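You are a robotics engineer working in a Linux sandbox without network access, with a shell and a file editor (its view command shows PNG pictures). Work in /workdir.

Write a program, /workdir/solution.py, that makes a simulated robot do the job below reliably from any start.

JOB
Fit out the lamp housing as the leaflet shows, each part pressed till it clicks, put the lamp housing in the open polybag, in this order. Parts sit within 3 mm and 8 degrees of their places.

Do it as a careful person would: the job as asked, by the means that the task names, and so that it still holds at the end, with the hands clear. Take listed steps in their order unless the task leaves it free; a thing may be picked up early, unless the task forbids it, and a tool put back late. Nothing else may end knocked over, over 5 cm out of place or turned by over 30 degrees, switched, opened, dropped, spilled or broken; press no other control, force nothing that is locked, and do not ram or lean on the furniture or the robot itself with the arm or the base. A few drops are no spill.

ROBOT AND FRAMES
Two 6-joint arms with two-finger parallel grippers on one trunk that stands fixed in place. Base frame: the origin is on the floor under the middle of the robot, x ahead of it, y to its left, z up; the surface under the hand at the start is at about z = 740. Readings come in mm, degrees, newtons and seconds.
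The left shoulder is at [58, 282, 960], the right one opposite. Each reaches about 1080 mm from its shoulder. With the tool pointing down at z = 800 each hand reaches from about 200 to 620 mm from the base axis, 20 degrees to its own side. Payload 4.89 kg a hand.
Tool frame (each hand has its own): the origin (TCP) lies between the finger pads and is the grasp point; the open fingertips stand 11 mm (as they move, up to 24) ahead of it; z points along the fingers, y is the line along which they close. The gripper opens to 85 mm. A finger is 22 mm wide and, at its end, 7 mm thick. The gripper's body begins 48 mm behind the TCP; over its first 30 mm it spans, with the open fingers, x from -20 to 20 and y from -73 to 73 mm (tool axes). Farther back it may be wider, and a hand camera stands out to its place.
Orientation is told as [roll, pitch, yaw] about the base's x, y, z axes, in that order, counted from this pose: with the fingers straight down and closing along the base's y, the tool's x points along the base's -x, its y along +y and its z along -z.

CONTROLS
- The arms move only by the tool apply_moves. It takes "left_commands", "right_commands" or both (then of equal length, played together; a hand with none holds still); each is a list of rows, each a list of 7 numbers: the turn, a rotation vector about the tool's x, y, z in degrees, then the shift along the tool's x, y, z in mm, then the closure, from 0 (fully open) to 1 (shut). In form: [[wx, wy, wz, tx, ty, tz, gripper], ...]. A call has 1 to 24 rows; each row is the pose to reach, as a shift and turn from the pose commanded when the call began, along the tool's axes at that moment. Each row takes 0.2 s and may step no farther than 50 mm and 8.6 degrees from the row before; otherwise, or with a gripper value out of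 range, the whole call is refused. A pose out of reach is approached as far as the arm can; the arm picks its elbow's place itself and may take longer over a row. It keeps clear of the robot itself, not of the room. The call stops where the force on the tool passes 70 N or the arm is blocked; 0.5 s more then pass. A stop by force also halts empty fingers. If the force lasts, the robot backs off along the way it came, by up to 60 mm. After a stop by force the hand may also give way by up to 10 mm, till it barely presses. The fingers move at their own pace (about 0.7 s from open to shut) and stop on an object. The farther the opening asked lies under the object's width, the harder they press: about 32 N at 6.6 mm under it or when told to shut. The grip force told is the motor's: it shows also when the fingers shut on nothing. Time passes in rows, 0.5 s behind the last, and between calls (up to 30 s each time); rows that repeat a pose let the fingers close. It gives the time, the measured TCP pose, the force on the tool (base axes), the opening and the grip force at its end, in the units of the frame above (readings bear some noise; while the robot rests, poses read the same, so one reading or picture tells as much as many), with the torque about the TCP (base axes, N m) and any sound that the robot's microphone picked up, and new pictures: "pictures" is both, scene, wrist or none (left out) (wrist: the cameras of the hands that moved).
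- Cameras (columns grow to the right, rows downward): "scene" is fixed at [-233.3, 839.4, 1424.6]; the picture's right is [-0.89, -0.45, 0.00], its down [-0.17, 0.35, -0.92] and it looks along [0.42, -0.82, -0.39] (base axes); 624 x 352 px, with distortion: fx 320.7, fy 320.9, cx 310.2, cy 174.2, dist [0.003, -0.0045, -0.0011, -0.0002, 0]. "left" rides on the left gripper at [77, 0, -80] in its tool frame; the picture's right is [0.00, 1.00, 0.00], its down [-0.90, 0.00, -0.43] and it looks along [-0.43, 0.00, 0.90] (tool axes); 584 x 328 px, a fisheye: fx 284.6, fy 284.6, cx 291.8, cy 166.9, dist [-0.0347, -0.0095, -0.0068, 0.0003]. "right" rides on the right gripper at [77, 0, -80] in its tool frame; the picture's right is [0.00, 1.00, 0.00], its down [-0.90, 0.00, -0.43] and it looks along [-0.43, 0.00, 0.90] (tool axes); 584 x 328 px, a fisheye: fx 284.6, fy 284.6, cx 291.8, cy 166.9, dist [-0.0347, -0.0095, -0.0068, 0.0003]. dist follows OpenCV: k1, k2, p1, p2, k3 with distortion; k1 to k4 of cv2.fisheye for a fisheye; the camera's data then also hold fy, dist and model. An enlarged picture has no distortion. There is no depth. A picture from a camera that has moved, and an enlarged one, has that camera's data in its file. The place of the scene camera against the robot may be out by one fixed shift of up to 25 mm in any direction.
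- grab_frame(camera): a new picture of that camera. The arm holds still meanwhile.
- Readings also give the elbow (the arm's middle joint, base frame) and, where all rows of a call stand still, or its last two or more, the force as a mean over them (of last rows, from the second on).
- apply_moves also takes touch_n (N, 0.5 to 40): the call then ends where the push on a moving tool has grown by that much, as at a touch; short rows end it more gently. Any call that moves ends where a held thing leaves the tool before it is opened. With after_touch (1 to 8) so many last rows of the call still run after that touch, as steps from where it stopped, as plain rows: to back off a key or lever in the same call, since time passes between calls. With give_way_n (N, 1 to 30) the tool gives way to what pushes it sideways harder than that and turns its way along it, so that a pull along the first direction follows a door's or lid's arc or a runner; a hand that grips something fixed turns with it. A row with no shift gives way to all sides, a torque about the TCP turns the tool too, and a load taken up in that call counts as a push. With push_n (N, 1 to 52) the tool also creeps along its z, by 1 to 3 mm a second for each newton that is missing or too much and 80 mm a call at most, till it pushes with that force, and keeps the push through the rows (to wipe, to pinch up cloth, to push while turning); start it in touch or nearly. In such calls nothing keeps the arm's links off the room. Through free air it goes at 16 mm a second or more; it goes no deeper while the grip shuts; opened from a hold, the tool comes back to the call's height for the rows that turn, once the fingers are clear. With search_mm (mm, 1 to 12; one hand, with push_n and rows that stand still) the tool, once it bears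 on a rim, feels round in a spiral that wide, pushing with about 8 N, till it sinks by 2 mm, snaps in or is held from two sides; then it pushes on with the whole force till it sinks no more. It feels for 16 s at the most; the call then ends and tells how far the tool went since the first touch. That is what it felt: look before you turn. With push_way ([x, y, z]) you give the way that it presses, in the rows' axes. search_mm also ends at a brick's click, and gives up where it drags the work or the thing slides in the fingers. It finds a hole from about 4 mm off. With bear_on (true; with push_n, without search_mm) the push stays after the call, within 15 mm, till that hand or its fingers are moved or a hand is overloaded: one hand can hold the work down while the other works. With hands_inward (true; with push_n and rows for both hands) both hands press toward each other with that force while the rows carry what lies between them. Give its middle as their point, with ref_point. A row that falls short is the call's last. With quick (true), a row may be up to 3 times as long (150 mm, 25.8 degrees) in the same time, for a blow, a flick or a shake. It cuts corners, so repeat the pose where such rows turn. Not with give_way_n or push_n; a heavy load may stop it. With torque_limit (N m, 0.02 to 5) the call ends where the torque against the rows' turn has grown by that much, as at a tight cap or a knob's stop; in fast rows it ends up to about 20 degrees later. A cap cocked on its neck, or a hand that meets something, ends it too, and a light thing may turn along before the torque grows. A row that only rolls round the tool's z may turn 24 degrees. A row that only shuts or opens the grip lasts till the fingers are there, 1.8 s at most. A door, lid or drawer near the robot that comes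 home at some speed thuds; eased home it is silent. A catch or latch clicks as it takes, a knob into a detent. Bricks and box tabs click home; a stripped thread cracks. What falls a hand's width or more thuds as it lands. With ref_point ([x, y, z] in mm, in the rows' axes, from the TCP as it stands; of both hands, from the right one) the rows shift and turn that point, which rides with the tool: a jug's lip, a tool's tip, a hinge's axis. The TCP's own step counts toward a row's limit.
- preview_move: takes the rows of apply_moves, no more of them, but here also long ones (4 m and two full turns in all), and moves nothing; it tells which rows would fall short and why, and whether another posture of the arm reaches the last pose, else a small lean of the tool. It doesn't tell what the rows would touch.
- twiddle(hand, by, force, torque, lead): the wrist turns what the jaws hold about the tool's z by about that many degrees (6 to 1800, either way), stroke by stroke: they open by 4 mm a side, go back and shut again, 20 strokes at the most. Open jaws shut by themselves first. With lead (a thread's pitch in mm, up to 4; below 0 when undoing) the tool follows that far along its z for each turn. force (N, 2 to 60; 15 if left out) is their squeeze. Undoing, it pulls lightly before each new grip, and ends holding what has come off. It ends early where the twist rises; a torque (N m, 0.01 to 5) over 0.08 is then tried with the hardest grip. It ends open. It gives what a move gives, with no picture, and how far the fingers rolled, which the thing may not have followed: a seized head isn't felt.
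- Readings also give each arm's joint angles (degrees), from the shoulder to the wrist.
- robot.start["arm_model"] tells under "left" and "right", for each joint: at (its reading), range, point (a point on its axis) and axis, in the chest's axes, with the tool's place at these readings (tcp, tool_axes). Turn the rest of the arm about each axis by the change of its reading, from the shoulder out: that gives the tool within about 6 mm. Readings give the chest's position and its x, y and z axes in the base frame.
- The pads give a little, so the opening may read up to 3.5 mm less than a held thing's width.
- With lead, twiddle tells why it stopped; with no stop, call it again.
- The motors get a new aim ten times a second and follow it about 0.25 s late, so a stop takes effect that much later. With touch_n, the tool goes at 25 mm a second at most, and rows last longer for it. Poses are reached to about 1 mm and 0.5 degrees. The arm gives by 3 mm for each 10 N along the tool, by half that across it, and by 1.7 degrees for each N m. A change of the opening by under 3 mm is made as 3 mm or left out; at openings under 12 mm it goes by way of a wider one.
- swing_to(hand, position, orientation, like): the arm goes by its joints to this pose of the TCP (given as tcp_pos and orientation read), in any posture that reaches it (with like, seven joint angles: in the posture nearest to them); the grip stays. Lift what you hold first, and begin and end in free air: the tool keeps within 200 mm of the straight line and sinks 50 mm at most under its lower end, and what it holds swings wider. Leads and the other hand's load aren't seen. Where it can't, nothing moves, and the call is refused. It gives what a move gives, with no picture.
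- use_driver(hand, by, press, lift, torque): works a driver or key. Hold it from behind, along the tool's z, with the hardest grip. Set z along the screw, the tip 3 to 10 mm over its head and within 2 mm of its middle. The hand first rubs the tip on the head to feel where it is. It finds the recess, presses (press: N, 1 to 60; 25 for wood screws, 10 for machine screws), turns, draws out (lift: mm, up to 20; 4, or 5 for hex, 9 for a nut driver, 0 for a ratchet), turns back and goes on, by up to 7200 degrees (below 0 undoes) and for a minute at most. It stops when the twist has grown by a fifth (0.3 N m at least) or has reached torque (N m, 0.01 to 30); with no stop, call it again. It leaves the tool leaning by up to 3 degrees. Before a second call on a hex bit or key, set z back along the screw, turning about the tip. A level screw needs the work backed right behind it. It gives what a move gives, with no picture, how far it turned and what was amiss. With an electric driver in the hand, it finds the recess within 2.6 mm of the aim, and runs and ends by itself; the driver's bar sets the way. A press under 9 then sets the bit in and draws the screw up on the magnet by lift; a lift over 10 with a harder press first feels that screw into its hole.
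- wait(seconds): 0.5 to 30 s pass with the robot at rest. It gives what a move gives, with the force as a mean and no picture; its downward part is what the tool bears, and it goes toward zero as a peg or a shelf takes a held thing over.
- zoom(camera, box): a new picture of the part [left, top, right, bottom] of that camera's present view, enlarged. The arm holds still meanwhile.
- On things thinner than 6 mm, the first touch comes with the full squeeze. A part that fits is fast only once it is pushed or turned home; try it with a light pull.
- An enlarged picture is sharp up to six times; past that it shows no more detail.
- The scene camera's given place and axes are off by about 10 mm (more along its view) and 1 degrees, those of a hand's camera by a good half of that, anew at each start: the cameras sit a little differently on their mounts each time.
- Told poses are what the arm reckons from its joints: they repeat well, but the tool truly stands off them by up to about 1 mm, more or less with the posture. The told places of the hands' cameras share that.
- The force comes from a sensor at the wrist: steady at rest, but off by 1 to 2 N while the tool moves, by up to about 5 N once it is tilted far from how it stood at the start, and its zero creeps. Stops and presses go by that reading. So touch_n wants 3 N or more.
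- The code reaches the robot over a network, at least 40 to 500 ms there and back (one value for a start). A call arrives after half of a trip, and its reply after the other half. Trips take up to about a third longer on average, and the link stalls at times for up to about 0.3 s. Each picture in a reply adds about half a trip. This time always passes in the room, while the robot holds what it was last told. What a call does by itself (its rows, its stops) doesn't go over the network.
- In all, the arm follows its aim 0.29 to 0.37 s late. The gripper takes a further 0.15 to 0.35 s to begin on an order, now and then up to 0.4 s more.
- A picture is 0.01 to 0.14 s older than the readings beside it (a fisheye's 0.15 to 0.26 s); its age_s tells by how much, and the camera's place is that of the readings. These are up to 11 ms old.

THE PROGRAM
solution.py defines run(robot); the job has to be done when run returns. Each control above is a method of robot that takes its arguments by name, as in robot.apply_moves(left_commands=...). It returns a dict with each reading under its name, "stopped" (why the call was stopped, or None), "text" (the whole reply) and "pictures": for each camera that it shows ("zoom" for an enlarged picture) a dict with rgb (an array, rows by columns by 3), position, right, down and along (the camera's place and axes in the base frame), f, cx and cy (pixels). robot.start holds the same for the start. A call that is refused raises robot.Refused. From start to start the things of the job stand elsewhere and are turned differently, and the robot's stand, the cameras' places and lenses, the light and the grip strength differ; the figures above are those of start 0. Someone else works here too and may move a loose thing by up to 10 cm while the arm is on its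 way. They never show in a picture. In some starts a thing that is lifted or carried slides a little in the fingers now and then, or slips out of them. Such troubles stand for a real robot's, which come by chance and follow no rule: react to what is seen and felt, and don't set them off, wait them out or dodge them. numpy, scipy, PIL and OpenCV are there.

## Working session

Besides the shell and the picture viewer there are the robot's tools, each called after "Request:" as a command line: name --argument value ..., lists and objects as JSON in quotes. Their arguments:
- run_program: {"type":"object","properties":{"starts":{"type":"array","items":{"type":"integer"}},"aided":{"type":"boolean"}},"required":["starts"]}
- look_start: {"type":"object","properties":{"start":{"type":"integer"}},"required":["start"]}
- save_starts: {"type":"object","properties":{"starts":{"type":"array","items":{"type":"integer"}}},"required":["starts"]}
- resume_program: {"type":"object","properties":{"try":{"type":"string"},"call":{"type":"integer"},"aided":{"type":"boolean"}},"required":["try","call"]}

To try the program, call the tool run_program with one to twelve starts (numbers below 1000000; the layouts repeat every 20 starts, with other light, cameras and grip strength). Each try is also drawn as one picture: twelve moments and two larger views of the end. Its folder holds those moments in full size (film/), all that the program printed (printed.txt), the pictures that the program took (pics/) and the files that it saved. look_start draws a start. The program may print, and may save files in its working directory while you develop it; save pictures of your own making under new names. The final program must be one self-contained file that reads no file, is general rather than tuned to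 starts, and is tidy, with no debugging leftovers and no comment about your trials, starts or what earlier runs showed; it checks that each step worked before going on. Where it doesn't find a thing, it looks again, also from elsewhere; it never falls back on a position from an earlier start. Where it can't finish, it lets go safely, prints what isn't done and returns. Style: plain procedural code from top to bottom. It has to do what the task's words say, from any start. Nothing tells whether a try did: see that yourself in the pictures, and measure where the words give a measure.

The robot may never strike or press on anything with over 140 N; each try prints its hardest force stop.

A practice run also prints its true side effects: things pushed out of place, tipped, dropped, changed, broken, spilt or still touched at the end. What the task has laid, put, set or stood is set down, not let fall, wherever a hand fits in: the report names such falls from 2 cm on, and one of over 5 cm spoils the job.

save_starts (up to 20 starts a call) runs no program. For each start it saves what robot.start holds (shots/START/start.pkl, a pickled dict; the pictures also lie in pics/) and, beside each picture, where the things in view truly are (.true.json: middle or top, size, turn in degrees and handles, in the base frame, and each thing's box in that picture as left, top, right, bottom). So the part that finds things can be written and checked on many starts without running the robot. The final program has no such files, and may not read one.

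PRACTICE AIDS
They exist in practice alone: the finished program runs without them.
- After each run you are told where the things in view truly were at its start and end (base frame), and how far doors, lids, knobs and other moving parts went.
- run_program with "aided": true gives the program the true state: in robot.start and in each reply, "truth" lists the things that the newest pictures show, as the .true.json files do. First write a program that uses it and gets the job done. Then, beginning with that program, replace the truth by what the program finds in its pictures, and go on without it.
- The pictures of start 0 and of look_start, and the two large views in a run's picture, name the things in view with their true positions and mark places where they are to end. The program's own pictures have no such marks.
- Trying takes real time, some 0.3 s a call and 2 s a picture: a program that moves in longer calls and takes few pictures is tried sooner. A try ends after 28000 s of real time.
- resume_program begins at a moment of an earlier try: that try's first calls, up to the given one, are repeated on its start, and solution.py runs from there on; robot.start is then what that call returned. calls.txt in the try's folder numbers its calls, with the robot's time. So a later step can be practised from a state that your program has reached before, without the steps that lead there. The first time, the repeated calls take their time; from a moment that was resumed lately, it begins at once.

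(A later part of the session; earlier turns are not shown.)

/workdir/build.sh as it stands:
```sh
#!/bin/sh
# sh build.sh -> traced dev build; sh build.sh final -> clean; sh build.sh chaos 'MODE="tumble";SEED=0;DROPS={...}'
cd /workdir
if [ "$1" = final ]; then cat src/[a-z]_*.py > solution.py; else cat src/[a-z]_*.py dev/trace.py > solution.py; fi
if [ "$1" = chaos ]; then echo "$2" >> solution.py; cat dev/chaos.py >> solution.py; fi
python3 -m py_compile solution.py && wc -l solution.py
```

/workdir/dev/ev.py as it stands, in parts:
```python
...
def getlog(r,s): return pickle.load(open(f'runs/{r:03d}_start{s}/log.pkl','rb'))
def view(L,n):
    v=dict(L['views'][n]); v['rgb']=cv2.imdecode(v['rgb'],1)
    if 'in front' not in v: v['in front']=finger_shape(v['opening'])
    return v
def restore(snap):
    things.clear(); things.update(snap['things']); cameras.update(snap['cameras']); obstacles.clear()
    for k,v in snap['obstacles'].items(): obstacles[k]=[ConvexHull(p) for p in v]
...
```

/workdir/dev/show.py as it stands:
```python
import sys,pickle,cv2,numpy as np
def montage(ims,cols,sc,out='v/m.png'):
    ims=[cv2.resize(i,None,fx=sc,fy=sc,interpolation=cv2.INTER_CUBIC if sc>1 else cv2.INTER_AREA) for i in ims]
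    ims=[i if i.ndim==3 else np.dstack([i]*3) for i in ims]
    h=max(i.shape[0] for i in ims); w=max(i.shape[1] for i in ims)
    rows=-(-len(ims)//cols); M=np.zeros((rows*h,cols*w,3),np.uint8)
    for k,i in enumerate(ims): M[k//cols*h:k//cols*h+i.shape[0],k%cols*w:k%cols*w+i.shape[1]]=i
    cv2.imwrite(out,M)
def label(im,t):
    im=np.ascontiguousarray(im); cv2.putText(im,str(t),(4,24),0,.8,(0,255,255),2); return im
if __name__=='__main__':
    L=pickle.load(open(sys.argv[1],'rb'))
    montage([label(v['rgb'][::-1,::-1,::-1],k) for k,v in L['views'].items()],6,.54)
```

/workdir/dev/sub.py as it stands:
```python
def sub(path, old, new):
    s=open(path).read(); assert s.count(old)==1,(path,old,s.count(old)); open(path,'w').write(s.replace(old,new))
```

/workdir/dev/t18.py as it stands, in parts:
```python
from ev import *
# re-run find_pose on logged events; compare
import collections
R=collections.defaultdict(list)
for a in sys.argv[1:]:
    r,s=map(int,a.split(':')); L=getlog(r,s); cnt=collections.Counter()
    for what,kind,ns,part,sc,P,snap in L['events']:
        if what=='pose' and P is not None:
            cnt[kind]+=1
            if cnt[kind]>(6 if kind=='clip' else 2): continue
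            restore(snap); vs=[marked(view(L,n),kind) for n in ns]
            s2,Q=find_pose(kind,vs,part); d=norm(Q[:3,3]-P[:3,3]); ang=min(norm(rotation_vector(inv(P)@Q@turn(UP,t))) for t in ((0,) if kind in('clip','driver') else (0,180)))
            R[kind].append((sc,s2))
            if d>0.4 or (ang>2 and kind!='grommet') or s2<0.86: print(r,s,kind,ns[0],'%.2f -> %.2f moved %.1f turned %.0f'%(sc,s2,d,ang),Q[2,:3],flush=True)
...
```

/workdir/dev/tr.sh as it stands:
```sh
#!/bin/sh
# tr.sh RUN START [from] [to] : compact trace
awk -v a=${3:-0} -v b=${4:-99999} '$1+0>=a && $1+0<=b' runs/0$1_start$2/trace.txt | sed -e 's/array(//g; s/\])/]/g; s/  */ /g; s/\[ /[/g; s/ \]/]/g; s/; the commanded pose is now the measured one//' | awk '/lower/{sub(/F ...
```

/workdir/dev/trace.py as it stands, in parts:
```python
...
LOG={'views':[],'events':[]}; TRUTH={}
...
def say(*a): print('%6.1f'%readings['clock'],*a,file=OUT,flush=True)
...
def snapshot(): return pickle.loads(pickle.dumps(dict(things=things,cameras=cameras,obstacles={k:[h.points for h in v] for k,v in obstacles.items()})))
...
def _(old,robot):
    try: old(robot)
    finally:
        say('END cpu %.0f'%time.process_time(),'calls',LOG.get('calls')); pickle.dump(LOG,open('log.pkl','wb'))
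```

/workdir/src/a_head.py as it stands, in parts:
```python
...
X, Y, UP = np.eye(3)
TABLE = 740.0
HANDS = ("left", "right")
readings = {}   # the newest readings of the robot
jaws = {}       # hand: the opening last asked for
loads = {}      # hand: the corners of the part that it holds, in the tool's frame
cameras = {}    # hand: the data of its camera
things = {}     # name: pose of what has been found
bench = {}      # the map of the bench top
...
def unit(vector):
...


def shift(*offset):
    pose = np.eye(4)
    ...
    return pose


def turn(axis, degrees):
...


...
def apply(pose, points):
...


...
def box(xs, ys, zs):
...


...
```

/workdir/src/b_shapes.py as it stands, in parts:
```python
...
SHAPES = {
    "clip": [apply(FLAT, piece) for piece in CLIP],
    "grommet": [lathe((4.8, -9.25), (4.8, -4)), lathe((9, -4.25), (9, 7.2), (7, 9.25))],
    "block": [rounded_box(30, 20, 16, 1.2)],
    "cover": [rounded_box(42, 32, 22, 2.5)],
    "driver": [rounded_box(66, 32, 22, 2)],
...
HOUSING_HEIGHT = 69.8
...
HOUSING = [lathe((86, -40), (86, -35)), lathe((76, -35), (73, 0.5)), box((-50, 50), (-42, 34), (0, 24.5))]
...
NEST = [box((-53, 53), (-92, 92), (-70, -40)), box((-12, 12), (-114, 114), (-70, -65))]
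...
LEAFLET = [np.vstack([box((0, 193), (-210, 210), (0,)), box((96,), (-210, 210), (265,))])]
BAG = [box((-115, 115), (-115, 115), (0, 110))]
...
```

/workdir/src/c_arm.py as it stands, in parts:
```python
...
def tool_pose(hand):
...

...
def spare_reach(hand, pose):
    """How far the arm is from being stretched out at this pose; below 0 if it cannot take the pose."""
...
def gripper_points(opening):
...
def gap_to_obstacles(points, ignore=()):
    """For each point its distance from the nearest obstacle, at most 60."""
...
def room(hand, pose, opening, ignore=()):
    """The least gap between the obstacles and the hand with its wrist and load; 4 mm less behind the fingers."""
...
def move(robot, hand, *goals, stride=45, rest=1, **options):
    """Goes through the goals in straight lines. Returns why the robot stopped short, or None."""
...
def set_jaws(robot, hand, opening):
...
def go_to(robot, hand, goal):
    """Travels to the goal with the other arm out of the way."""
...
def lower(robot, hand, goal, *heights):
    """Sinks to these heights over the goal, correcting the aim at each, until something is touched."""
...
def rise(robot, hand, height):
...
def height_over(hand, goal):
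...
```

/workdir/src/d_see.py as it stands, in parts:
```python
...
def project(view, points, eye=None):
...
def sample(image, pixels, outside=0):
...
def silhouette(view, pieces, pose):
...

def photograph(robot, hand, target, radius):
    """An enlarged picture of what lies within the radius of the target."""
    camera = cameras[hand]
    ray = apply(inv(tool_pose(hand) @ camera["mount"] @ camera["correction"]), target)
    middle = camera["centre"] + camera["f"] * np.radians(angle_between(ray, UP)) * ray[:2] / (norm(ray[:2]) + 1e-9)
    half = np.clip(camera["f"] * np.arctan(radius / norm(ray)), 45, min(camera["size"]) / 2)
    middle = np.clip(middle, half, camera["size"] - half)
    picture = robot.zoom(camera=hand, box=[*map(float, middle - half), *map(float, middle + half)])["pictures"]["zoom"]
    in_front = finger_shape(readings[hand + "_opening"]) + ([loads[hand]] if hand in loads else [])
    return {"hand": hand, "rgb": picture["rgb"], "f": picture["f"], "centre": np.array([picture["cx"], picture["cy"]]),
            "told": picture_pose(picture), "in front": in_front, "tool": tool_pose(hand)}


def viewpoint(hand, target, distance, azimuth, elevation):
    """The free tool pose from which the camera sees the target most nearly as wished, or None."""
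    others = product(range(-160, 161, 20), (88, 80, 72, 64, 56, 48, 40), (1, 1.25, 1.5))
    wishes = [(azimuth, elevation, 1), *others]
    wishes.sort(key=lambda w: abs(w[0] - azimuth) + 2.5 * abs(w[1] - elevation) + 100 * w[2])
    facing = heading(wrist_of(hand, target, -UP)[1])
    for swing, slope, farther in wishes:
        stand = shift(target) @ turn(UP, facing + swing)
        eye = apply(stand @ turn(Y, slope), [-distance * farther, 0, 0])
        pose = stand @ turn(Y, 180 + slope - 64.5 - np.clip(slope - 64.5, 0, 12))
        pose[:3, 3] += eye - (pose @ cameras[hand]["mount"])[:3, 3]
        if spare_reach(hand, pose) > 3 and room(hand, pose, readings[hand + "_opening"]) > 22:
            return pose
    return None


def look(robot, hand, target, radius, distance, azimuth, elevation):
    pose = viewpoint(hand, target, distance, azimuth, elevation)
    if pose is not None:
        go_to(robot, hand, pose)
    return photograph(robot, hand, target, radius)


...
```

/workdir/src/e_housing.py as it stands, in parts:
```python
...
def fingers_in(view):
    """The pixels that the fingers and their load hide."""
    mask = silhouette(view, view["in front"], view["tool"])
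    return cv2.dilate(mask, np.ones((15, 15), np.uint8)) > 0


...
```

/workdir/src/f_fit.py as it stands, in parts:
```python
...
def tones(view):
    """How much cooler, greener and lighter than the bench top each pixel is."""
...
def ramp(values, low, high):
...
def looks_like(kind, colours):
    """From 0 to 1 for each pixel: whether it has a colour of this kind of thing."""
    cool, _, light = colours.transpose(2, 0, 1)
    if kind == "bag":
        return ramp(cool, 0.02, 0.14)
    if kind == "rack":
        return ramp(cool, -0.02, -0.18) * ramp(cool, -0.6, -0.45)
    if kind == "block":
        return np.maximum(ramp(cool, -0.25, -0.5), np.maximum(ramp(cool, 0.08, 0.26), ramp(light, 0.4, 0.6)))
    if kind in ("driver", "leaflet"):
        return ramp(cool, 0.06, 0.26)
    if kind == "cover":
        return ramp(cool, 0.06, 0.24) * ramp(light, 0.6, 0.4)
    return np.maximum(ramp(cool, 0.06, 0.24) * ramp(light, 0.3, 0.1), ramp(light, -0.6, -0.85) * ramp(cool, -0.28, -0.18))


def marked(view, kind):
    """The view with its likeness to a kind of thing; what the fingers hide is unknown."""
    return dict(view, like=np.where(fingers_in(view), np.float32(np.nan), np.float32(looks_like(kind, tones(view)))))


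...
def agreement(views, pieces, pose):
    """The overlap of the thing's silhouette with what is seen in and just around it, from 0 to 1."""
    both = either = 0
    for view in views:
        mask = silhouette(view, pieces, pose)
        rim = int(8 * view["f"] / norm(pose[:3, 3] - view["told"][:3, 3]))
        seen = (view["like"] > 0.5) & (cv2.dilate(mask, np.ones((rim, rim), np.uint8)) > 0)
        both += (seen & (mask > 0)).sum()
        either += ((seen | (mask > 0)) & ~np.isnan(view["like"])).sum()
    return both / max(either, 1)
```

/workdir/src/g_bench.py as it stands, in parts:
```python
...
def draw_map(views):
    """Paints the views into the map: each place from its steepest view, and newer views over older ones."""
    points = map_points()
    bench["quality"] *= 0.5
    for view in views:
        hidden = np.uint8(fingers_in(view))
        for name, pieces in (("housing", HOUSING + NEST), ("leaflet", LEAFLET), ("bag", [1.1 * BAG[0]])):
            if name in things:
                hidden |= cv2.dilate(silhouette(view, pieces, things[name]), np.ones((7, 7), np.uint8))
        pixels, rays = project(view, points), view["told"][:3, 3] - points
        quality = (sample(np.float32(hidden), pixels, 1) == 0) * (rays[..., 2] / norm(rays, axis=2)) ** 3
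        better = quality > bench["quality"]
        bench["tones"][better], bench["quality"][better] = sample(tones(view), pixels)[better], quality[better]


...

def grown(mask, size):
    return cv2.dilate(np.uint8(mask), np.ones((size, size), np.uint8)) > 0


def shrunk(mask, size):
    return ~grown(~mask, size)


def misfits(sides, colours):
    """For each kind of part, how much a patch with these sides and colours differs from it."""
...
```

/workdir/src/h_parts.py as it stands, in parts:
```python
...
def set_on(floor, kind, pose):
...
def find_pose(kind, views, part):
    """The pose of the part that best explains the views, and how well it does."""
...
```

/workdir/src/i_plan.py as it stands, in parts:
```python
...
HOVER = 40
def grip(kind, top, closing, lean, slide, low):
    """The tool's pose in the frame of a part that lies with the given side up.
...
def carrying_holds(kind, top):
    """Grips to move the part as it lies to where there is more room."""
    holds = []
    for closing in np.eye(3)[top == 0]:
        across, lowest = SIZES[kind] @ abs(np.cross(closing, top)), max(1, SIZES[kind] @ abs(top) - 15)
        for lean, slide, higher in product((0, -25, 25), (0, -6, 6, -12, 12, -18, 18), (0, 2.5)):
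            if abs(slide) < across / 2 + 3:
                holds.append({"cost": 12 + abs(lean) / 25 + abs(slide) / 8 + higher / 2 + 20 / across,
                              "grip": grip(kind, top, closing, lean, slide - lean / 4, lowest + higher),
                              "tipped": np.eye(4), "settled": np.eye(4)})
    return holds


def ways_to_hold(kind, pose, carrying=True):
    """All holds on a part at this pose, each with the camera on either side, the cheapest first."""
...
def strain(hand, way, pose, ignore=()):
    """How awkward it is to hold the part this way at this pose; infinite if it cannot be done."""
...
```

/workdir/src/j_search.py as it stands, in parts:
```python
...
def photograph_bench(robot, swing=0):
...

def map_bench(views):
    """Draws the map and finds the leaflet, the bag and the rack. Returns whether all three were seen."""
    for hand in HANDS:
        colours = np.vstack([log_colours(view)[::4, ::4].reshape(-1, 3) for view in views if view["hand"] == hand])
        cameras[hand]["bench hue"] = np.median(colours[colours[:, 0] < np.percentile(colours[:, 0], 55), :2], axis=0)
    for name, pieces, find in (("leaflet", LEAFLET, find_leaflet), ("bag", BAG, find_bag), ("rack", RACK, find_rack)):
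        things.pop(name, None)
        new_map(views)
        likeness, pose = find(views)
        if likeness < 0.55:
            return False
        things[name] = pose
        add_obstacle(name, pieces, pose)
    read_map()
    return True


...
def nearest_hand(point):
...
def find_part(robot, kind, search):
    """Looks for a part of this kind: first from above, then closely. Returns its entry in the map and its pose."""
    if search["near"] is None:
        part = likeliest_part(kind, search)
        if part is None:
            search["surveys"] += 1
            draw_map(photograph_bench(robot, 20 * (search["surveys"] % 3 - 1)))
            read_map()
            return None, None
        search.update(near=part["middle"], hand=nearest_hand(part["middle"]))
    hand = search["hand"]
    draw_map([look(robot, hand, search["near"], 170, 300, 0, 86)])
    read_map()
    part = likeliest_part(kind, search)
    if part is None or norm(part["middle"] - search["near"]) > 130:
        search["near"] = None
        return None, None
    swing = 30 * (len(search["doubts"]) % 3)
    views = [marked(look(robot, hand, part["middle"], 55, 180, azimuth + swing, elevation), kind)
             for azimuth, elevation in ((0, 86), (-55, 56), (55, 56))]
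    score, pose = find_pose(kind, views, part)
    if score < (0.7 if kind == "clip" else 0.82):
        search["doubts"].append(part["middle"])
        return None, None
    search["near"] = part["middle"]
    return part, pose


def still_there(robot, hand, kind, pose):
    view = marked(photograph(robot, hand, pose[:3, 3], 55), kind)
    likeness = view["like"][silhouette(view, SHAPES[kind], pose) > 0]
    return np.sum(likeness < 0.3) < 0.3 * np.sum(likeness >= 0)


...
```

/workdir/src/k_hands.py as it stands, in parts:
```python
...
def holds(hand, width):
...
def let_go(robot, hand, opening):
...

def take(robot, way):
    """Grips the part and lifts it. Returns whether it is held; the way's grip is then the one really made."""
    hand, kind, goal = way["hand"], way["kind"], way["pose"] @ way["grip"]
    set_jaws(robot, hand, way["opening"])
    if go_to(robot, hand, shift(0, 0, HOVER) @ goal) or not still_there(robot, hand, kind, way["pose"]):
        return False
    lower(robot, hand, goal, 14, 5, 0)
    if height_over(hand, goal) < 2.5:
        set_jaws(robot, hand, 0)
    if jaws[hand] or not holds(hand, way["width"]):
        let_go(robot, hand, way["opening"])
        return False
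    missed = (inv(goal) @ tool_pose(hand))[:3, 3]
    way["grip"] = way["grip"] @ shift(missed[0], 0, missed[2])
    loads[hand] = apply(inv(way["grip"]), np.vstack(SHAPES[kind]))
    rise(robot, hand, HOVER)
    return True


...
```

```bash
cd /workdir && export W=200; sh dev/tr.sh 24 43 590 790; echo; sh dev/tr.sh 24 53 640 840; echo; sh dev/tr.sh 24 59 380 600; echo; sh dev/tr.sh 24 51 200 300; python3 dev/ev.py 24:54:19 24:57:60,66,80 24:51:pose | true; python3 dev/ev.py 24:54:19 24:57:60,66,80 24:51:30,31,32,33,34,35,36,37
```

```text
 595.3 ! left [676.4 49.1 844.1] F [-5.7, 0.9, 20.5] o 41.6 ['heard: snap']
 596.4 press [-0.2 0.1 3.7] F [-4.0, 1.9, 10.9]
 613.6 pose driver left 0.98 ([680.3, 440.8, 751.], [0., -0., 100.], 154) views [59, 60, 61] call 360
 613.6 plan left cost 0.0 close x tilt 0 open +10 SEAT 0
 628.0 take o 66.0 grip N 39.2 missed [0.6 0. -0.4] call 368
 644.7 housing True [-0.1 0.4] 1.0 views [63, 64]
 [0.1 -0.2 8.8] 4N [0.9 -0.2 9.] 5N [-1.1 0.3 8.] 6N [0.4 0.8 8.7] 5N [0.3 -0.5 10.9] 6N [-1.3 0. 9.] 4N
 692.4 SEAT FAILED
 [0.3 -0.1 11.] 
 735.6 pose driver right 0.97 ([598.4, -44.7, 751.], [0., 0., 100.], 154) views [66, 67, 68] call 421
 735.6 plan right cost 0.9 close x tilt 0 open +10 SEAT 0
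 757.7 take o 66.0 grip N 39.8 missed [0.7 0. -0.] call 430
 763.4 housing True [-0. -0.2] 0.3 views [70]
 [0.3 0.1 1.4] 8N
 782.3 ! right [743.3 50.9 835.5] F [-2.0, 2.2, 15.4] o 66.0 ['heard: snap']
 783.5 press [-0. 0.2 0.1] F [0.2, 3.2, 7.9]

 640.5 press [1.3 -0.2 4.1] F [-1.8, 0.9, 7.9]
 657.9 pose driver left 0.98 ([723.3, 198.9, 751.], [0., -0., 100.], -161) views [64, 65, 66] call 378
 657.9 plan left cost 0.0 close x tilt 0 open +10 SEAT 0
 674.2 take o 66.0 grip N 28.9 missed [-0.1 0. 0.7] call 386
 696.4 housing True [1.1 -0.3] -0.0 views [68, 69, 70]
 [0.4 0.1 8.4] 4N [1.1 -0.1 8.5] 11N [-0.9 -0. 8.7] 3N [-0.2 0.3 10.6] 4N [0.2 -1.3 11.8] 8N [0.6 -0.2 11.3] 6N
 747.3 SEAT FAILED
 [-0.2 -0.5 7.4] 
 782.8 pose driver left 0.99 ([671.5, 205.2, 751.], [0., -0., 100.], -161) views [72, 73, 74] call 439
 782.8 plan left cost 0.1 close x tilt 0 open +10 SEAT 0
 800.1 take o 66.0 grip N 28.6 missed [-0.3 0. -0.4] call 447
 807.5 housing True [-0.6 0.3] 0.1 views [76]
 [0.4 -0.1 1.4] 6N
 827.7 ! left [645.5 48.4 836.2] F [-3.3, 4.1, 18.5] o 66.0 ['heard: snap']
 828.9 press [0.3 0.1 0.5] F [-2.0, 0.6, 7.4]

 380.8 take o 13.5 grip N 35.6 missed [0.2 -0. -0.5] call 199
 [0. -0.5 -2.] 
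 410.4 pose clip left 0.90 ([649.1, 339.9, 744.1], [0., -0., 100.], -108) views [50, 51, 52] call 212
 410.4 plan left cost 0.0 close y tilt 24 open +10 SEAT 1
 431.2 take o 13.5 grip N 35.4 missed [0.2 0. 0.4] call 221
 438.8 housing True [0.9 0.6] -0.1 views [54]
 [-0.1 0.4 4.7] 3N [0.8 -0.2 4.9] 5N [-0.6 -0.5 4.8] 5N [-0.1 1.5 10.3] 4N [0.3 -1.4 4.9] 5N [0.6 -0.3 10.2] 4N
 493.6 SEAT FAILED
 [0.2 -0.3 2.2] 
 522.0 pose clip left 0.90 ([796.3, -71.9, 744.1], [-0., -0., 100.], -109) views [56, 57, 58] call 275
 522.0 plan left cost 0.5 close y tilt 23 open +10 SEAT 1
 540.5 take o 13.5 grip N 36.2 missed [0.3 0. 0.] call 283
 543.6 housing True [0.4 -0.8] 0.3 views [60]
 [0.1 -0. 1.2] 5N
 564.3 ! left [663.2 -93.2 811.1] F [-3.9, 3.0, 15.3] o 13.5 ['heard: snap']
 565.6 press [-0.4 0.1 -0.8] F [-2.3, 2.0, 7.4]
 585.2 pose grommet left 0.94 ([721.1, 125.3, 749.3], [0., 0., 100.], 6) views [62, 63, 64] call 311
 585.2 plan left cost 0.0 close x tilt 0 open +10 SEAT 0

 217.8 pose clip left 0.94 ([562.1, 389.2, 743.3], [-19., 0., -98.], -83) views [30, 31, 32] call 106
 217.8 plan left cost 19.8 close y tilt 14 open +5 roll 0 to [697. 380.] next left
 238.1 TAKE FAILED o 18.7 grip N 0.0 missed [-0. 0. 0.] call 115
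 253.4 pose clip left 0.94 ([557.6, 386.1, 743.3], [-19., 0., -98.], -78) views [35, 36, 37] call 123
 253.4 plan left cost 6.2 close y tilt 34 open +10 roll 108 to [697. 380.] next left
 274.1 take o 13.6 grip N 43.6 missed [0.4 0. -0.4] call 131
 [-0. 0. -0.2] 
```

View /workdir/v/m.png

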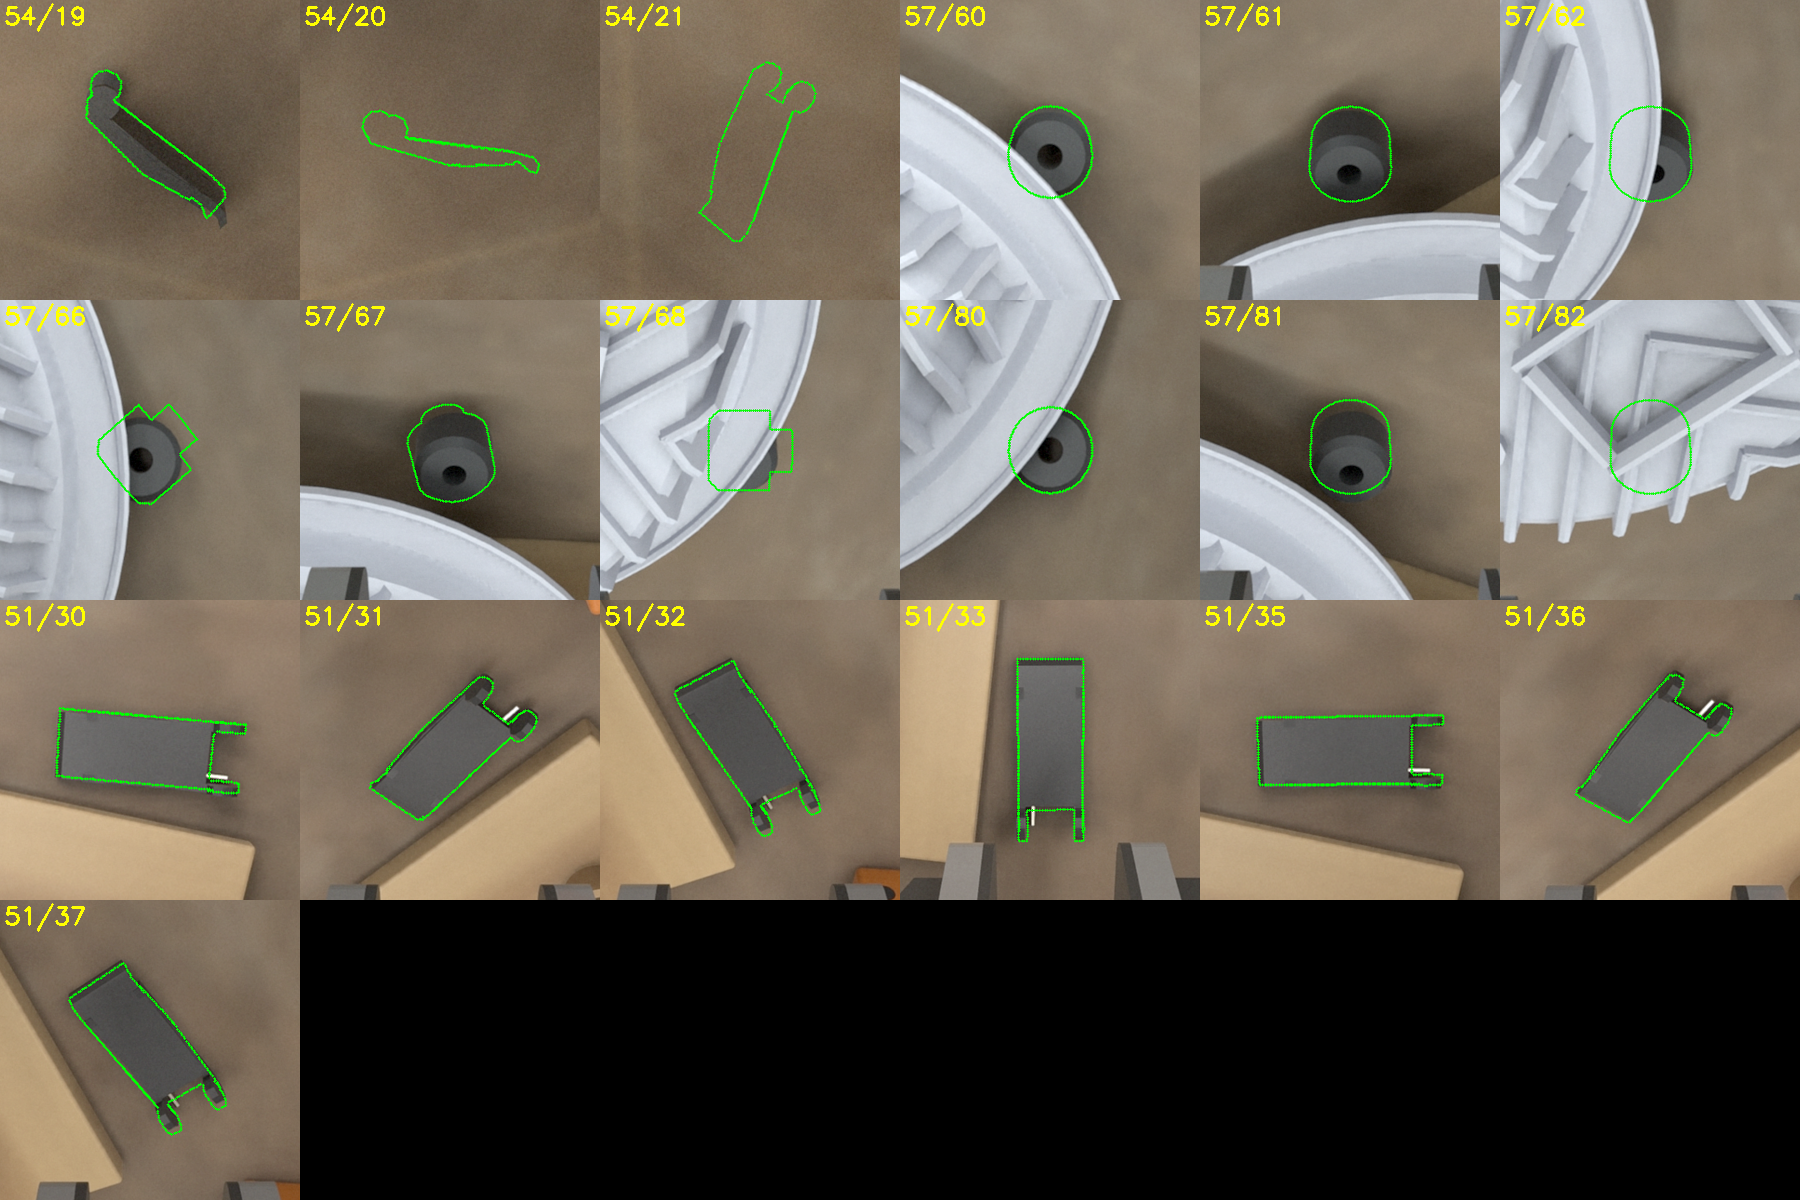

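```bash
cd /workdir && python3 - <<'EOF'
import sys; sys.path.insert(0,'dev')
from sub import sub
sub('src/f_fit.py','''def marked(view, kind):
    """The view with its likeness to a kind of thing; what the fingers hide is unknown."""
    return dict(view, like=np.where(fingers_in(view), np.float32(np.nan), np.float32(looks_like(kind, tones(view)))))
''','''def hidden_in(view, but=None):
    """The pixels where the fingers or the large things hide the bench."""
    hidden = fingers_in(view)
    for name, pieces in (("housing", HOUSING + NEST), ("leaflet", LEAFLET), ("bag", [1.1 * BAG[0]])):
        if name in things and name != but:
            hidden |= grown(silhouette(view, pieces, things[name]), 7)
    return hidden


def marked(view, kind):
    """The view with its likeness to a kind of thing; what is hidden is unknown."""
    return dict(view, like=np.float32(np.where(hidden_in(view, kind), np.nan, looks_like(kind, tones(view)))))
''')
sub('src/g_bench.py','''        hidden = np.uint8(fingers_in(view))
        for name, pieces in (("housing", HOUSING + NEST), ("leaflet", LEAFLET), ("bag", [1.1 * BAG[0]])):
            if name in things:
                hidden |= cv2.dilate(silhouette(view, pieces, things[name]), np.ones((7, 7), np.uint8))
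        pixels, rays = project(view, points), view["told"][:3, 3] - points
        quality = (sample(np.float32(hidden), pixels, 1) == 0) * (rays[..., 2] / norm(rays, axis=2)) ** 3
''','''        pixels, rays = project(view, points), view["told"][:3, 3] - points
        quality = (sample(np.float32(hidden_in(view)), pixels, 1) == 0) * (rays[..., 2] / norm(rays, axis=2)) ** 3
''')
sub('src/g_bench.py','''def grown(mask, size):
    return cv2.dilate(np.uint8(mask), np.ones((size, size), np.uint8)) > 0


def shrunk(mask, size):
    return ~grown(~mask, size)


''','')
sub('src/d_see.py','''def photograph(''','''def grown(mask, size):
    return cv2.dilate(np.uint8(mask), np.ones((size, size), np.uint8)) > 0


def shrunk(mask, size):
    return ~grown(~mask, size)


def photograph(''')
sub('src/e_housing.py','''    mask = silhouette(view, view["in front"], view["tool"])
    return cv2.dilate(mask, np.ones((15, 15), np.uint8)) > 0
''','''    return grown(silhouette(view, view["in front"], view["tool"]), 15)
''')
sub('src/f_fit.py','''        seen = (view["like"] > 0.5) & (cv2.dilate(mask, np.ones((rim, rim), np.uint8)) > 0)
''','''        seen = (view["like"] > 0.5) & grown(mask, rim)
''')
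sub('src/d_see.py','''def viewpoint(hand, target, distance, azimuth, elevation):
    """The free tool pose from which the camera sees the target most nearly as wished, or None."""
''','''def in_sight(target, eye):
    """Whether no large thing stands between the eye and a place on the bench."""
    line = target + np.outer(range(24, 200, 6), unit(eye - target))
    others = [name for name in obstacles if name not in ("housing", "bag", "leaflet")]
    return gap_to_obstacles(line, others).min() > 9


def viewpoint(hand, target, distance, azimuth, elevation, unhidden):
    """The free tool pose from which the camera sees the target most nearly as wished, or None."""
''')
sub('src/d_see.py','''        if spare_reach(hand, pose) > 3 and room(hand, pose, readings[hand + "_opening"]) > 22:
''','''        if (spare_reach(hand, pose) > 3 and (not unhidden or in_sight(target, eye))
                and room(hand, pose, readings[hand + "_opening"]) > 22):
''')
sub('src/d_see.py','''def look(robot, hand, target, radius, distance, azimuth, elevation):
    pose = viewpoint(hand, target, distance, azimuth, elevation)
''','''def look(robot, hand, target, radius, distance, azimuth, elevation, unhidden=False):
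    pose = viewpoint(hand, target, distance, azimuth, elevation, unhidden)
    if pose is None and unhidden:
        pose = viewpoint(hand, target, distance, azimuth, elevation, False)
''')
sub('src/j_search.py','azimuth + swing, elevation), kind)','azimuth + swing, elevation, True), kind)')
sub('src/j_search.py','''            draw_map(photograph_bench(robot, 20 * (search["surveys"] % 3 - 1)))
''','''            draw_map(photograph_bench(robot, 20 * (search["surveys"] % 3 - 1)) + photograph_under_housing(robot))
''')
sub('src/j_search.py','''def map_bench(''','''def photograph_under_housing(robot):
    places = apply(things["housing"], box((-72, 72), (0,), (7 - HOUSING_HEIGHT,)))
    return [look(robot, nearest_hand(place), place, 110, 220, 0, 56, True) for place in places]


def map_bench(''')
sub('dev/trace.py',"say('END cpu","LOG['bench']={k:(np.float16(v) if k in('tones','quality') else v) for k,v in bench.items() if k not in('space','inland')}; LOG['snap']=snapshot()\n        say('END cpu")
EOF
cat > dev/t20.py <<'EOF'
from ev import *
L=getlog(24,57)
for what,kind,ns,part,sc,P,snap in L['events']:
    if what=='pose' and ns[0] in (60,66,80):
        restore(snap); vs=[marked(view(L,n),kind) for n in ns]; s2,Q=find_pose(kind,vs,part); print(ns,s2,Q[:3,3],Q[2,:3])
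readings.update(left_opening=20,right_opening=20)
H=things['housing']
for tgt in ([531,-65.5,747],[540,-100,747],[684,-100,747]):
  for hand in HANDS:
    for az,el in ((0,86),(-55,56),(55,56)):
        t=time.time(); p=viewpoint(hand,np.array(tgt,float),180,az,el,True)
        print(tgt,hand,None if p is None else ((p@cameras[hand]['mount'])[:3,3]-tgt).round(),'%.1fs'%(time.time()-t))
for kind in SHAPES:
  for r in (92,88,82,76,70):
    for side in (-1,1):
        pose=set_on(TABLE,kind,H@shift(side*r,10,0)@turn(UP,70)@(turn(X,90) if kind=='clip' else np.eye(4)))
        if gap_to_obstacles(apply(pose,np.vstack(SHAPES[kind])),[n for n in obstacles if n!='housing']).min()<0: continue
        ok=[(w['cost'],h) for w in ways_to_hold(kind,pose) for h in HANDS if strain(h,w,w['pose'],[n for n in obstacles if n.startswith('part')])<np.inf]
        print(kind,side*r,len(ok),min(ok,default=None))
EOF
python3 dev/t20.py
```

```text
[60, 61, 62] 0.784415245388096 [531.08 -65.48 749.25] [-0.  0.  1.]
[66, 67, 68] 0.766036941535547 [530.42 -65.6  749.25] [-0. -0. -1.]
[80, 81, 82] 0.8292254625274381 [530.75 -65.75 749.25] [-0.  0.  1.]
[531, -65.5, 747] left [-57.  39. 214.] 0.0s
[531, -65.5, 747] left [-34. 121. 187.] 0.0s
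[531, -65.5, 747] left [-114.  -54.  187.] 0.0s
[531, -65.5, 747] right [-69.  -5. 214.] 0.0s
[531, -65.5, 747] right [-102.   74.  187.] 0.0s
[531, -65.5, 747] right [-115.  -51.  187.] 0.0s
[540, -100, 747] left None 0.1s
[540, -100, 747] left None 0.1s
[540, -100, 747] left None 0.1s
[540, -100, 747] right None 0.1s
[540, -100, 747] right None 0.1s
[540, -100, 747] right None 0.1s
[684, -100, 747] left None 0.1s
[684, -100, 747] left None 0.1s
[684, -100, 747] left None 0.1s
[684, -100, 747] right None 0.1s
[684, -100, 747] right None 0.1s
[684, -100, 747] right None 0.1s
clip -92 16 (np.float64(16.290546251502754), 'left')
clip 92 0 None
clip -88 0 None
clip 88 0 None
clip -82 0 None
clip 82 0 None
clip -76 0 None
clip 76 0 None
clip -70 0 None
clip 70 0 None
grommet -92 240 (np.float64(13.86111111111111), 'left')
grommet 92 176 (np.float64(13.86111111111111), 'left')
grommet -88 92 (np.float64(14.86111111111111), 'left')
grommet 88 52 (np.float64(14.86111111111111), 'left')
grommet -82 0 None
grommet 82 0 None
grommet -76 0 None
grommet 76 0 None
grommet -70 0 None
grommet 70 0 None
block -92 40 (np.float64(14.75), 'left')
block 92 8 (np.float64(15.5), 'right')
block -88 24 (np.float64(15.5), 'left')
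block 88 8 (np.float64(15.5), 'right')
block -82 0 None
block 82 0 None
block -76 0 None
block 76 0 None
block -70 0 None
block 70 0 None
cover -92 80 (np.float64(14.125), 'left')
cover 92 28 (np.float64(14.875), 'left')
cover -88 64 (np.float64(14.125), 'left')
cover 88 8 (np.float64(15.875), 'right')
cover -82 28 (np.float64(14.875), 'left')
cover 82 0 None
cover -76 0 None
cover 76 0 None
driver -92 80 (np.float64(14.125), 'left')
driver 92 20 (np.float64(14.875), 'left')
driver -88 56 (np.float64(14.875), 'left')
driver 88 8 (np.float64(15.875), 'right')
driver -82 28 (np.float64(14.875), 'left')
driver 82 0 None
```

```bash
cd /workdir && python3 - <<'EOF'
import sys; sys.path.insert(0,'dev')
from sub import sub
sub('src/i_plan.py','''        for lean, slide, higher in product((0, -25, 25), (0, -6, 6, -12, 12, -18, 18), (0, 2.5)):
            if abs(slide) < across / 2 + 3:
                holds.append({"cost": 12 + abs(lean) / 25 + abs(slide) / 8 + higher / 2 + 20 / across,
                              "grip": grip(kind, top, closing, lean, slide - lean / 4, lowest + higher),
                              "tipped": np.eye(4), "settled": np.eye(4)})
''','''        stances = [(lean, low) for lean in (0, -25, 25) for low in (lowest, lowest + 2.5)]
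        for (lean, low), slide in product(stances + [(lean, 1) for lean in (-45, 45, -60, 60)], range(-24, 25, 6)):
            if abs(slide) < across / 2 + 3:
                holds.append({"cost": 12 + (lean / 25) ** 2 + abs(slide) / 8 + abs(low - lowest) / 2 + 20 / across,
                              "grip": grip(kind, top, closing, lean, slide - np.clip(lean / 4, -7, 7), low),
                              "tipped": np.eye(4), "settled": np.eye(4)})
''')
sub('src/d_see.py','range(24, 200, 6), unit(eye - target))','range(12, 200, 6), unit(eye - target))')
sub('src/d_see.py','''    return gap_to_obstacles(line, others).min() > 9
''','''    return (gap_to_obstacles(line, others) > np.minimum(9, norm(line - target, axis=1) / 8)).all()
''')
EOF
cat >> dev/t20.py <<'EOF'
def blackhat(l):
    small=cv2.resize(l,None,fx=.25,fy=.25,interpolation=cv2.INTER_AREA)
    return l-cv2.resize(cv2.morphologyEx(small,cv2.MORPH_CLOSE,np.ones((23,23),np.uint8)),l.shape[::-1])
V={'old':lambda c,l:ramp(l,-.9,-1.2)*ramp(c,-.05,.05),'none':lambda c,l:0*l,
 'a':lambda c,l:ramp(l,-.6,-.85)*ramp(c,-.28,-.18),
 'bh':lambda c,l:ramp(blackhat(l),-.7,-1.)*ramp(c,-.3,-.2)*ramp(l,-.2,-.5)}
P=shift(531.1,-65.5,749.25); ims=[]
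for what,kind,ns,part,sc,_,snap in L['events']:
    if what=='pose' and ns[0] in (60,66,80):
        restore(snap); vs=[marked(view(L,n),kind) for n in ns]; out=[]
        for f in V.values():
            ws=[]
            for v in vs:
                c,_,l=tones(v).transpose(2,0,1); l=np.ascontiguousarray(l)
                ws.append(dict(v,like=np.where(np.isnan(v['like']),np.nan,np.maximum(ramp(c,.06,.24),f(c,l))*ramp(l,.3,.1))))
            out.append(agreement(ws,SHAPES[kind],P))
        print(list(V),np.array(out))
EOF
python3 dev/t20.py | sed 's/np.float64//' | awk 'NR>3'
```

```text
[531, -65.5, 747] left [-32.  22. 222.] 0.0s
[531, -65.5, 747] left [ 10. 125. 187.] 0.0s
[531, -65.5, 747] left [-114.  -54.  187.] 0.0s
[531, -65.5, 747] right [-36. -16. 222.] 0.0s
[531, -65.5, 747] right [-102.   74.  187.] 0.0s
[531, -65.5, 747] right [-91. -87. 187.] 0.0s
[540, -100, 747] left [-139.  102.  145.] 0.1s
[540, -100, 747] left [-139.  102.  145.] 0.0s
[540, -100, 747] left [-138.  -60.  167.] 0.0s
[540, -100, 747] right [-141.  -52.  167.] 0.0s
[540, -100, 747] right [-142.   51.  167.] 0.0s
[540, -100, 747] right [-141.  -52.  167.] 0.0s
[684, -100, 747] left [131.  75. 167.] 0.1s
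[684, -100, 747] left [131.  75. 167.] 0.0s
[684, -100, 747] left [131.  75. 167.] 0.1s
[684, -100, 747] right [ 124. -119.  145.] 0.2s
[684, -100, 747] right [ 124. -119.  145.] 0.1s
[684, -100, 747] right [ 124. -119.  145.] 0.0s
clip -92 34 ((16.290546251502754), 'left')
clip 92 12 ((18.00492399359265), 'left')
clip -88 18 ((17.780546251502752), 'left')
clip 88 8 ((18.530546251502752), 'right')
clip -82 10 ((18.530546251502752), 'left')
clip 82 0 None
clip -76 2 ((21.05054625150275), 'right')
clip 76 0 None
clip -70 0 None
clip 70 0 None
grommet -92 580 ((13.86111111111111), 'left')
grommet 92 230 ((13.86111111111111), 'left')
grommet -88 324 ((14.86111111111111), 'left')
grommet 88 80 ((14.86111111111111), 'left')
grommet -82 100 ((18.351111111111113), 'left')
grommet 82 4 ((18.351111111111113), 'right')
grommet -76 16 ((20.87111111111111), 'left')
grommet 76 0 None
grommet -70 0 None
grommet 70 0 None
block -92 68 ((14.75), 'left')
block 92 16 ((15.5), 'right')
block -88 50 ((15.5), 'left')
block 88 12 ((15.5), 'right')
block -82 18 ((16.990000000000002), 'left')
block 82 4 ((17.740000000000002), 'right')
block -76 10 ((17.740000000000002), 'left')
block 76 0 None
block -70 2 ((20.259999999999998), 'right')
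block 70 0 None
cover -92 116 ((14.125), 'left')
cover 92 32 ((14.875), 'left')
cover -88 98 ((14.125), 'left')
cover 88 12 ((15.875), 'right')
cover -82 54 ((14.875), 'left')
cover 82 4 ((20.365000000000002), 'right')
cover -76 18 ((20.365000000000002), 'left')
cover 76 4 ((21.115000000000002), 'right')
driver -92 116 ((14.125), 'left')
driver 92 32 ((14.875), 'left')
driver -88 90 ((14.875), 'left')
driver 88 16 ((15.875), 'right')
driver -82 54 ((14.875), 'left')
driver 82 8 ((20.365000000000002), 'right')
['old', 'none', 'a', 'bh'] [0.93 0.91 0.78 0.92]
['old', 'none', 'a', 'bh'] [0.92 0.91 0.74 0.87]
['old', 'none', 'a', 'bh'] [0.92 0.9  0.81 0.92]
```

```bash
cd /workdir && python3 - <<'EOF'
import sys; sys.path.insert(0,'dev')
from sub import sub
sub('src/f_fit.py','''    return np.maximum(ramp(cool, 0.06, 0.24) * ramp(light, 0.3, 0.1), ramp(light, -0.6, -0.85) * ramp(cool, -0.28, -0.18))
''','''    darker = cv2.morphologyEx(light.copy(), cv2.MORPH_BLACKHAT, np.ones((101, 101), np.uint8))
    warmly_lit = ramp(darker, 0.7, 1) * ramp(cool, -0.3, -0.2) * ramp(light, -0.2, -0.5)
    return np.maximum(ramp(cool, 0.06, 0.24) * ramp(light, 0.3, 0.1), warmly_lit)
''')
sub('src/k_hands.py','''def take(robot, way):''','''def side_step(way):
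    """The level step that brings the fingers and the part out from under the housing's flange; mostly none."""
    tool, middle = way["pose"] @ way["grip"], things["housing"][:3, 3]
    outward = unit(np.cross(tool[:3, 1], UP))
    outward *= np.sign(outward @ (tool[:3, 3] - middle))
    points = np.vstack([apply(tool, gripper_points(round(way["opening"]))),
                        apply(way["pose"], np.vstack(SHAPES[way["kind"]]))])
    points = points[points[:, 2] < TABLE + 32] - middle
    free = [step for step in range(0, 60, 4) if (norm((points + step * outward)[:, :2], axis=1) > 89).all()]
    return shift(min(free, default=60) * outward)


def take(robot, way):''')
sub('src/k_hands.py','''    if go_to(robot, hand, shift(0, 0, HOVER) @ goal) or not still_there(robot, hand, kind, way["pose"]):
        return False
    lower(robot, hand, goal, 14, 5, 0)
    if height_over(hand, goal) < 2.5:
        set_jaws(robot, hand, 0)
    if jaws[hand] or not holds(hand, way["width"]):
        let_go(robot, hand, way["opening"])
        return False
    missed = (inv(goal) @ tool_pose(hand))[:3, 3]
    way["grip"] = way["grip"] @ shift(missed[0], 0, missed[2])
    loads[hand] = apply(inv(way["grip"]), np.vstack(SHAPES[kind]))
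    rise(robot, hand, HOVER)
    return True
''','''    aside = side_step(way)
    if go_to(robot, hand, shift(0, 0, HOVER) @ aside @ goal) or not still_there(robot, hand, kind, way["pose"]):
        return False
    if not lower(robot, hand, aside @ goal, 14, 3):
        lower(robot, hand, goal, 0)
    missed = (inv(goal) @ tool_pose(hand))[:3, 3]
    if norm(missed) < 2.8:
        set_jaws(robot, hand, 0)
    if jaws[hand] == 0 and holds(hand, way["width"]):
        way["grip"] = way["grip"] @ shift(missed[0], 0, missed[2])
        loads[hand] = apply(inv(way["grip"]), np.vstack(SHAPES[kind]))
    else:
        set_jaws(robot, hand, way["opening"])
    clear = shift(0, 0, max(3, height_over(hand, goal))) @ aside @ goal
    move(robot, hand, clear, shift(0, 0, HOVER) @ clear, stride=12)
    return hand in loads
''')
sub('src/j_search.py','''    return np.sum(likeness < 0.3) < 0.3 * np.sum(likeness >= 0)
''','''    return np.sum(likeness < 0.3) <= 0.3 * np.sum(likeness >= 0)
''')
EOF
sed -i 's/^    outward \*= np.sign(outward @ (tool\[:3, 3\] - middle))/    outward *= 1 if outward @ (tool[:3, 3] - middle) > 0 else -1/' src/k_hands.py
python3 dev/t18.py 21:43 21:44 24:55 24:57 24:58 24:50; sh build.sh chaos 'MODE="tumble";SEED=0;DROPS=dict(clip=1,grommet=1,block=1,cover=1,driver=1)'
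```

```text
21 43 clip 31 0.70 -> 0.78 moved 0.1 turned 0 [0. 1. 0.]
21 43 clip 35 0.63 -> 0.81 moved 0.1 turned 0 [-0.  1.  0.]
21 43 clip 39 0.61 -> 0.86 moved 0.1 turned 0 [-0.  1.  0.]
21 43 clip 44 0.55 -> 0.54 moved 3.3 turned 158 [-0.54 -0.48  0.69]
21 44 clip 34 0.61 -> 0.85 moved 0.2 turned 0 [0. 1. 0.]
21 44 clip 39 0.58 -> 0.58 moved 0.0 turned 0 [-1. -0. -0.]
21 44 clip 51 0.68 -> 0.88 moved 0.8 turned 0 [0. 1. 0.]
24 55 clip 30 0.81 -> 0.85 moved 0.0 turned 0 [ 0.  1. -0.]
24 50 clip 19 0.88 -> 0.85 moved 0.0 turned 0 [-0.  1.  0.]
24 50 clip 30 0.84 -> 0.86 moved 0.0 turned 1 [ 0.24 -0.11  0.97]
clip 30 [0.9  0.91]
grommet 5 [0.94 0.94]
block 3 [0.94 0.94]
cover 4 [0.98 0.98]
driver 4 [0.99 0.99]
1480 solution.py
```

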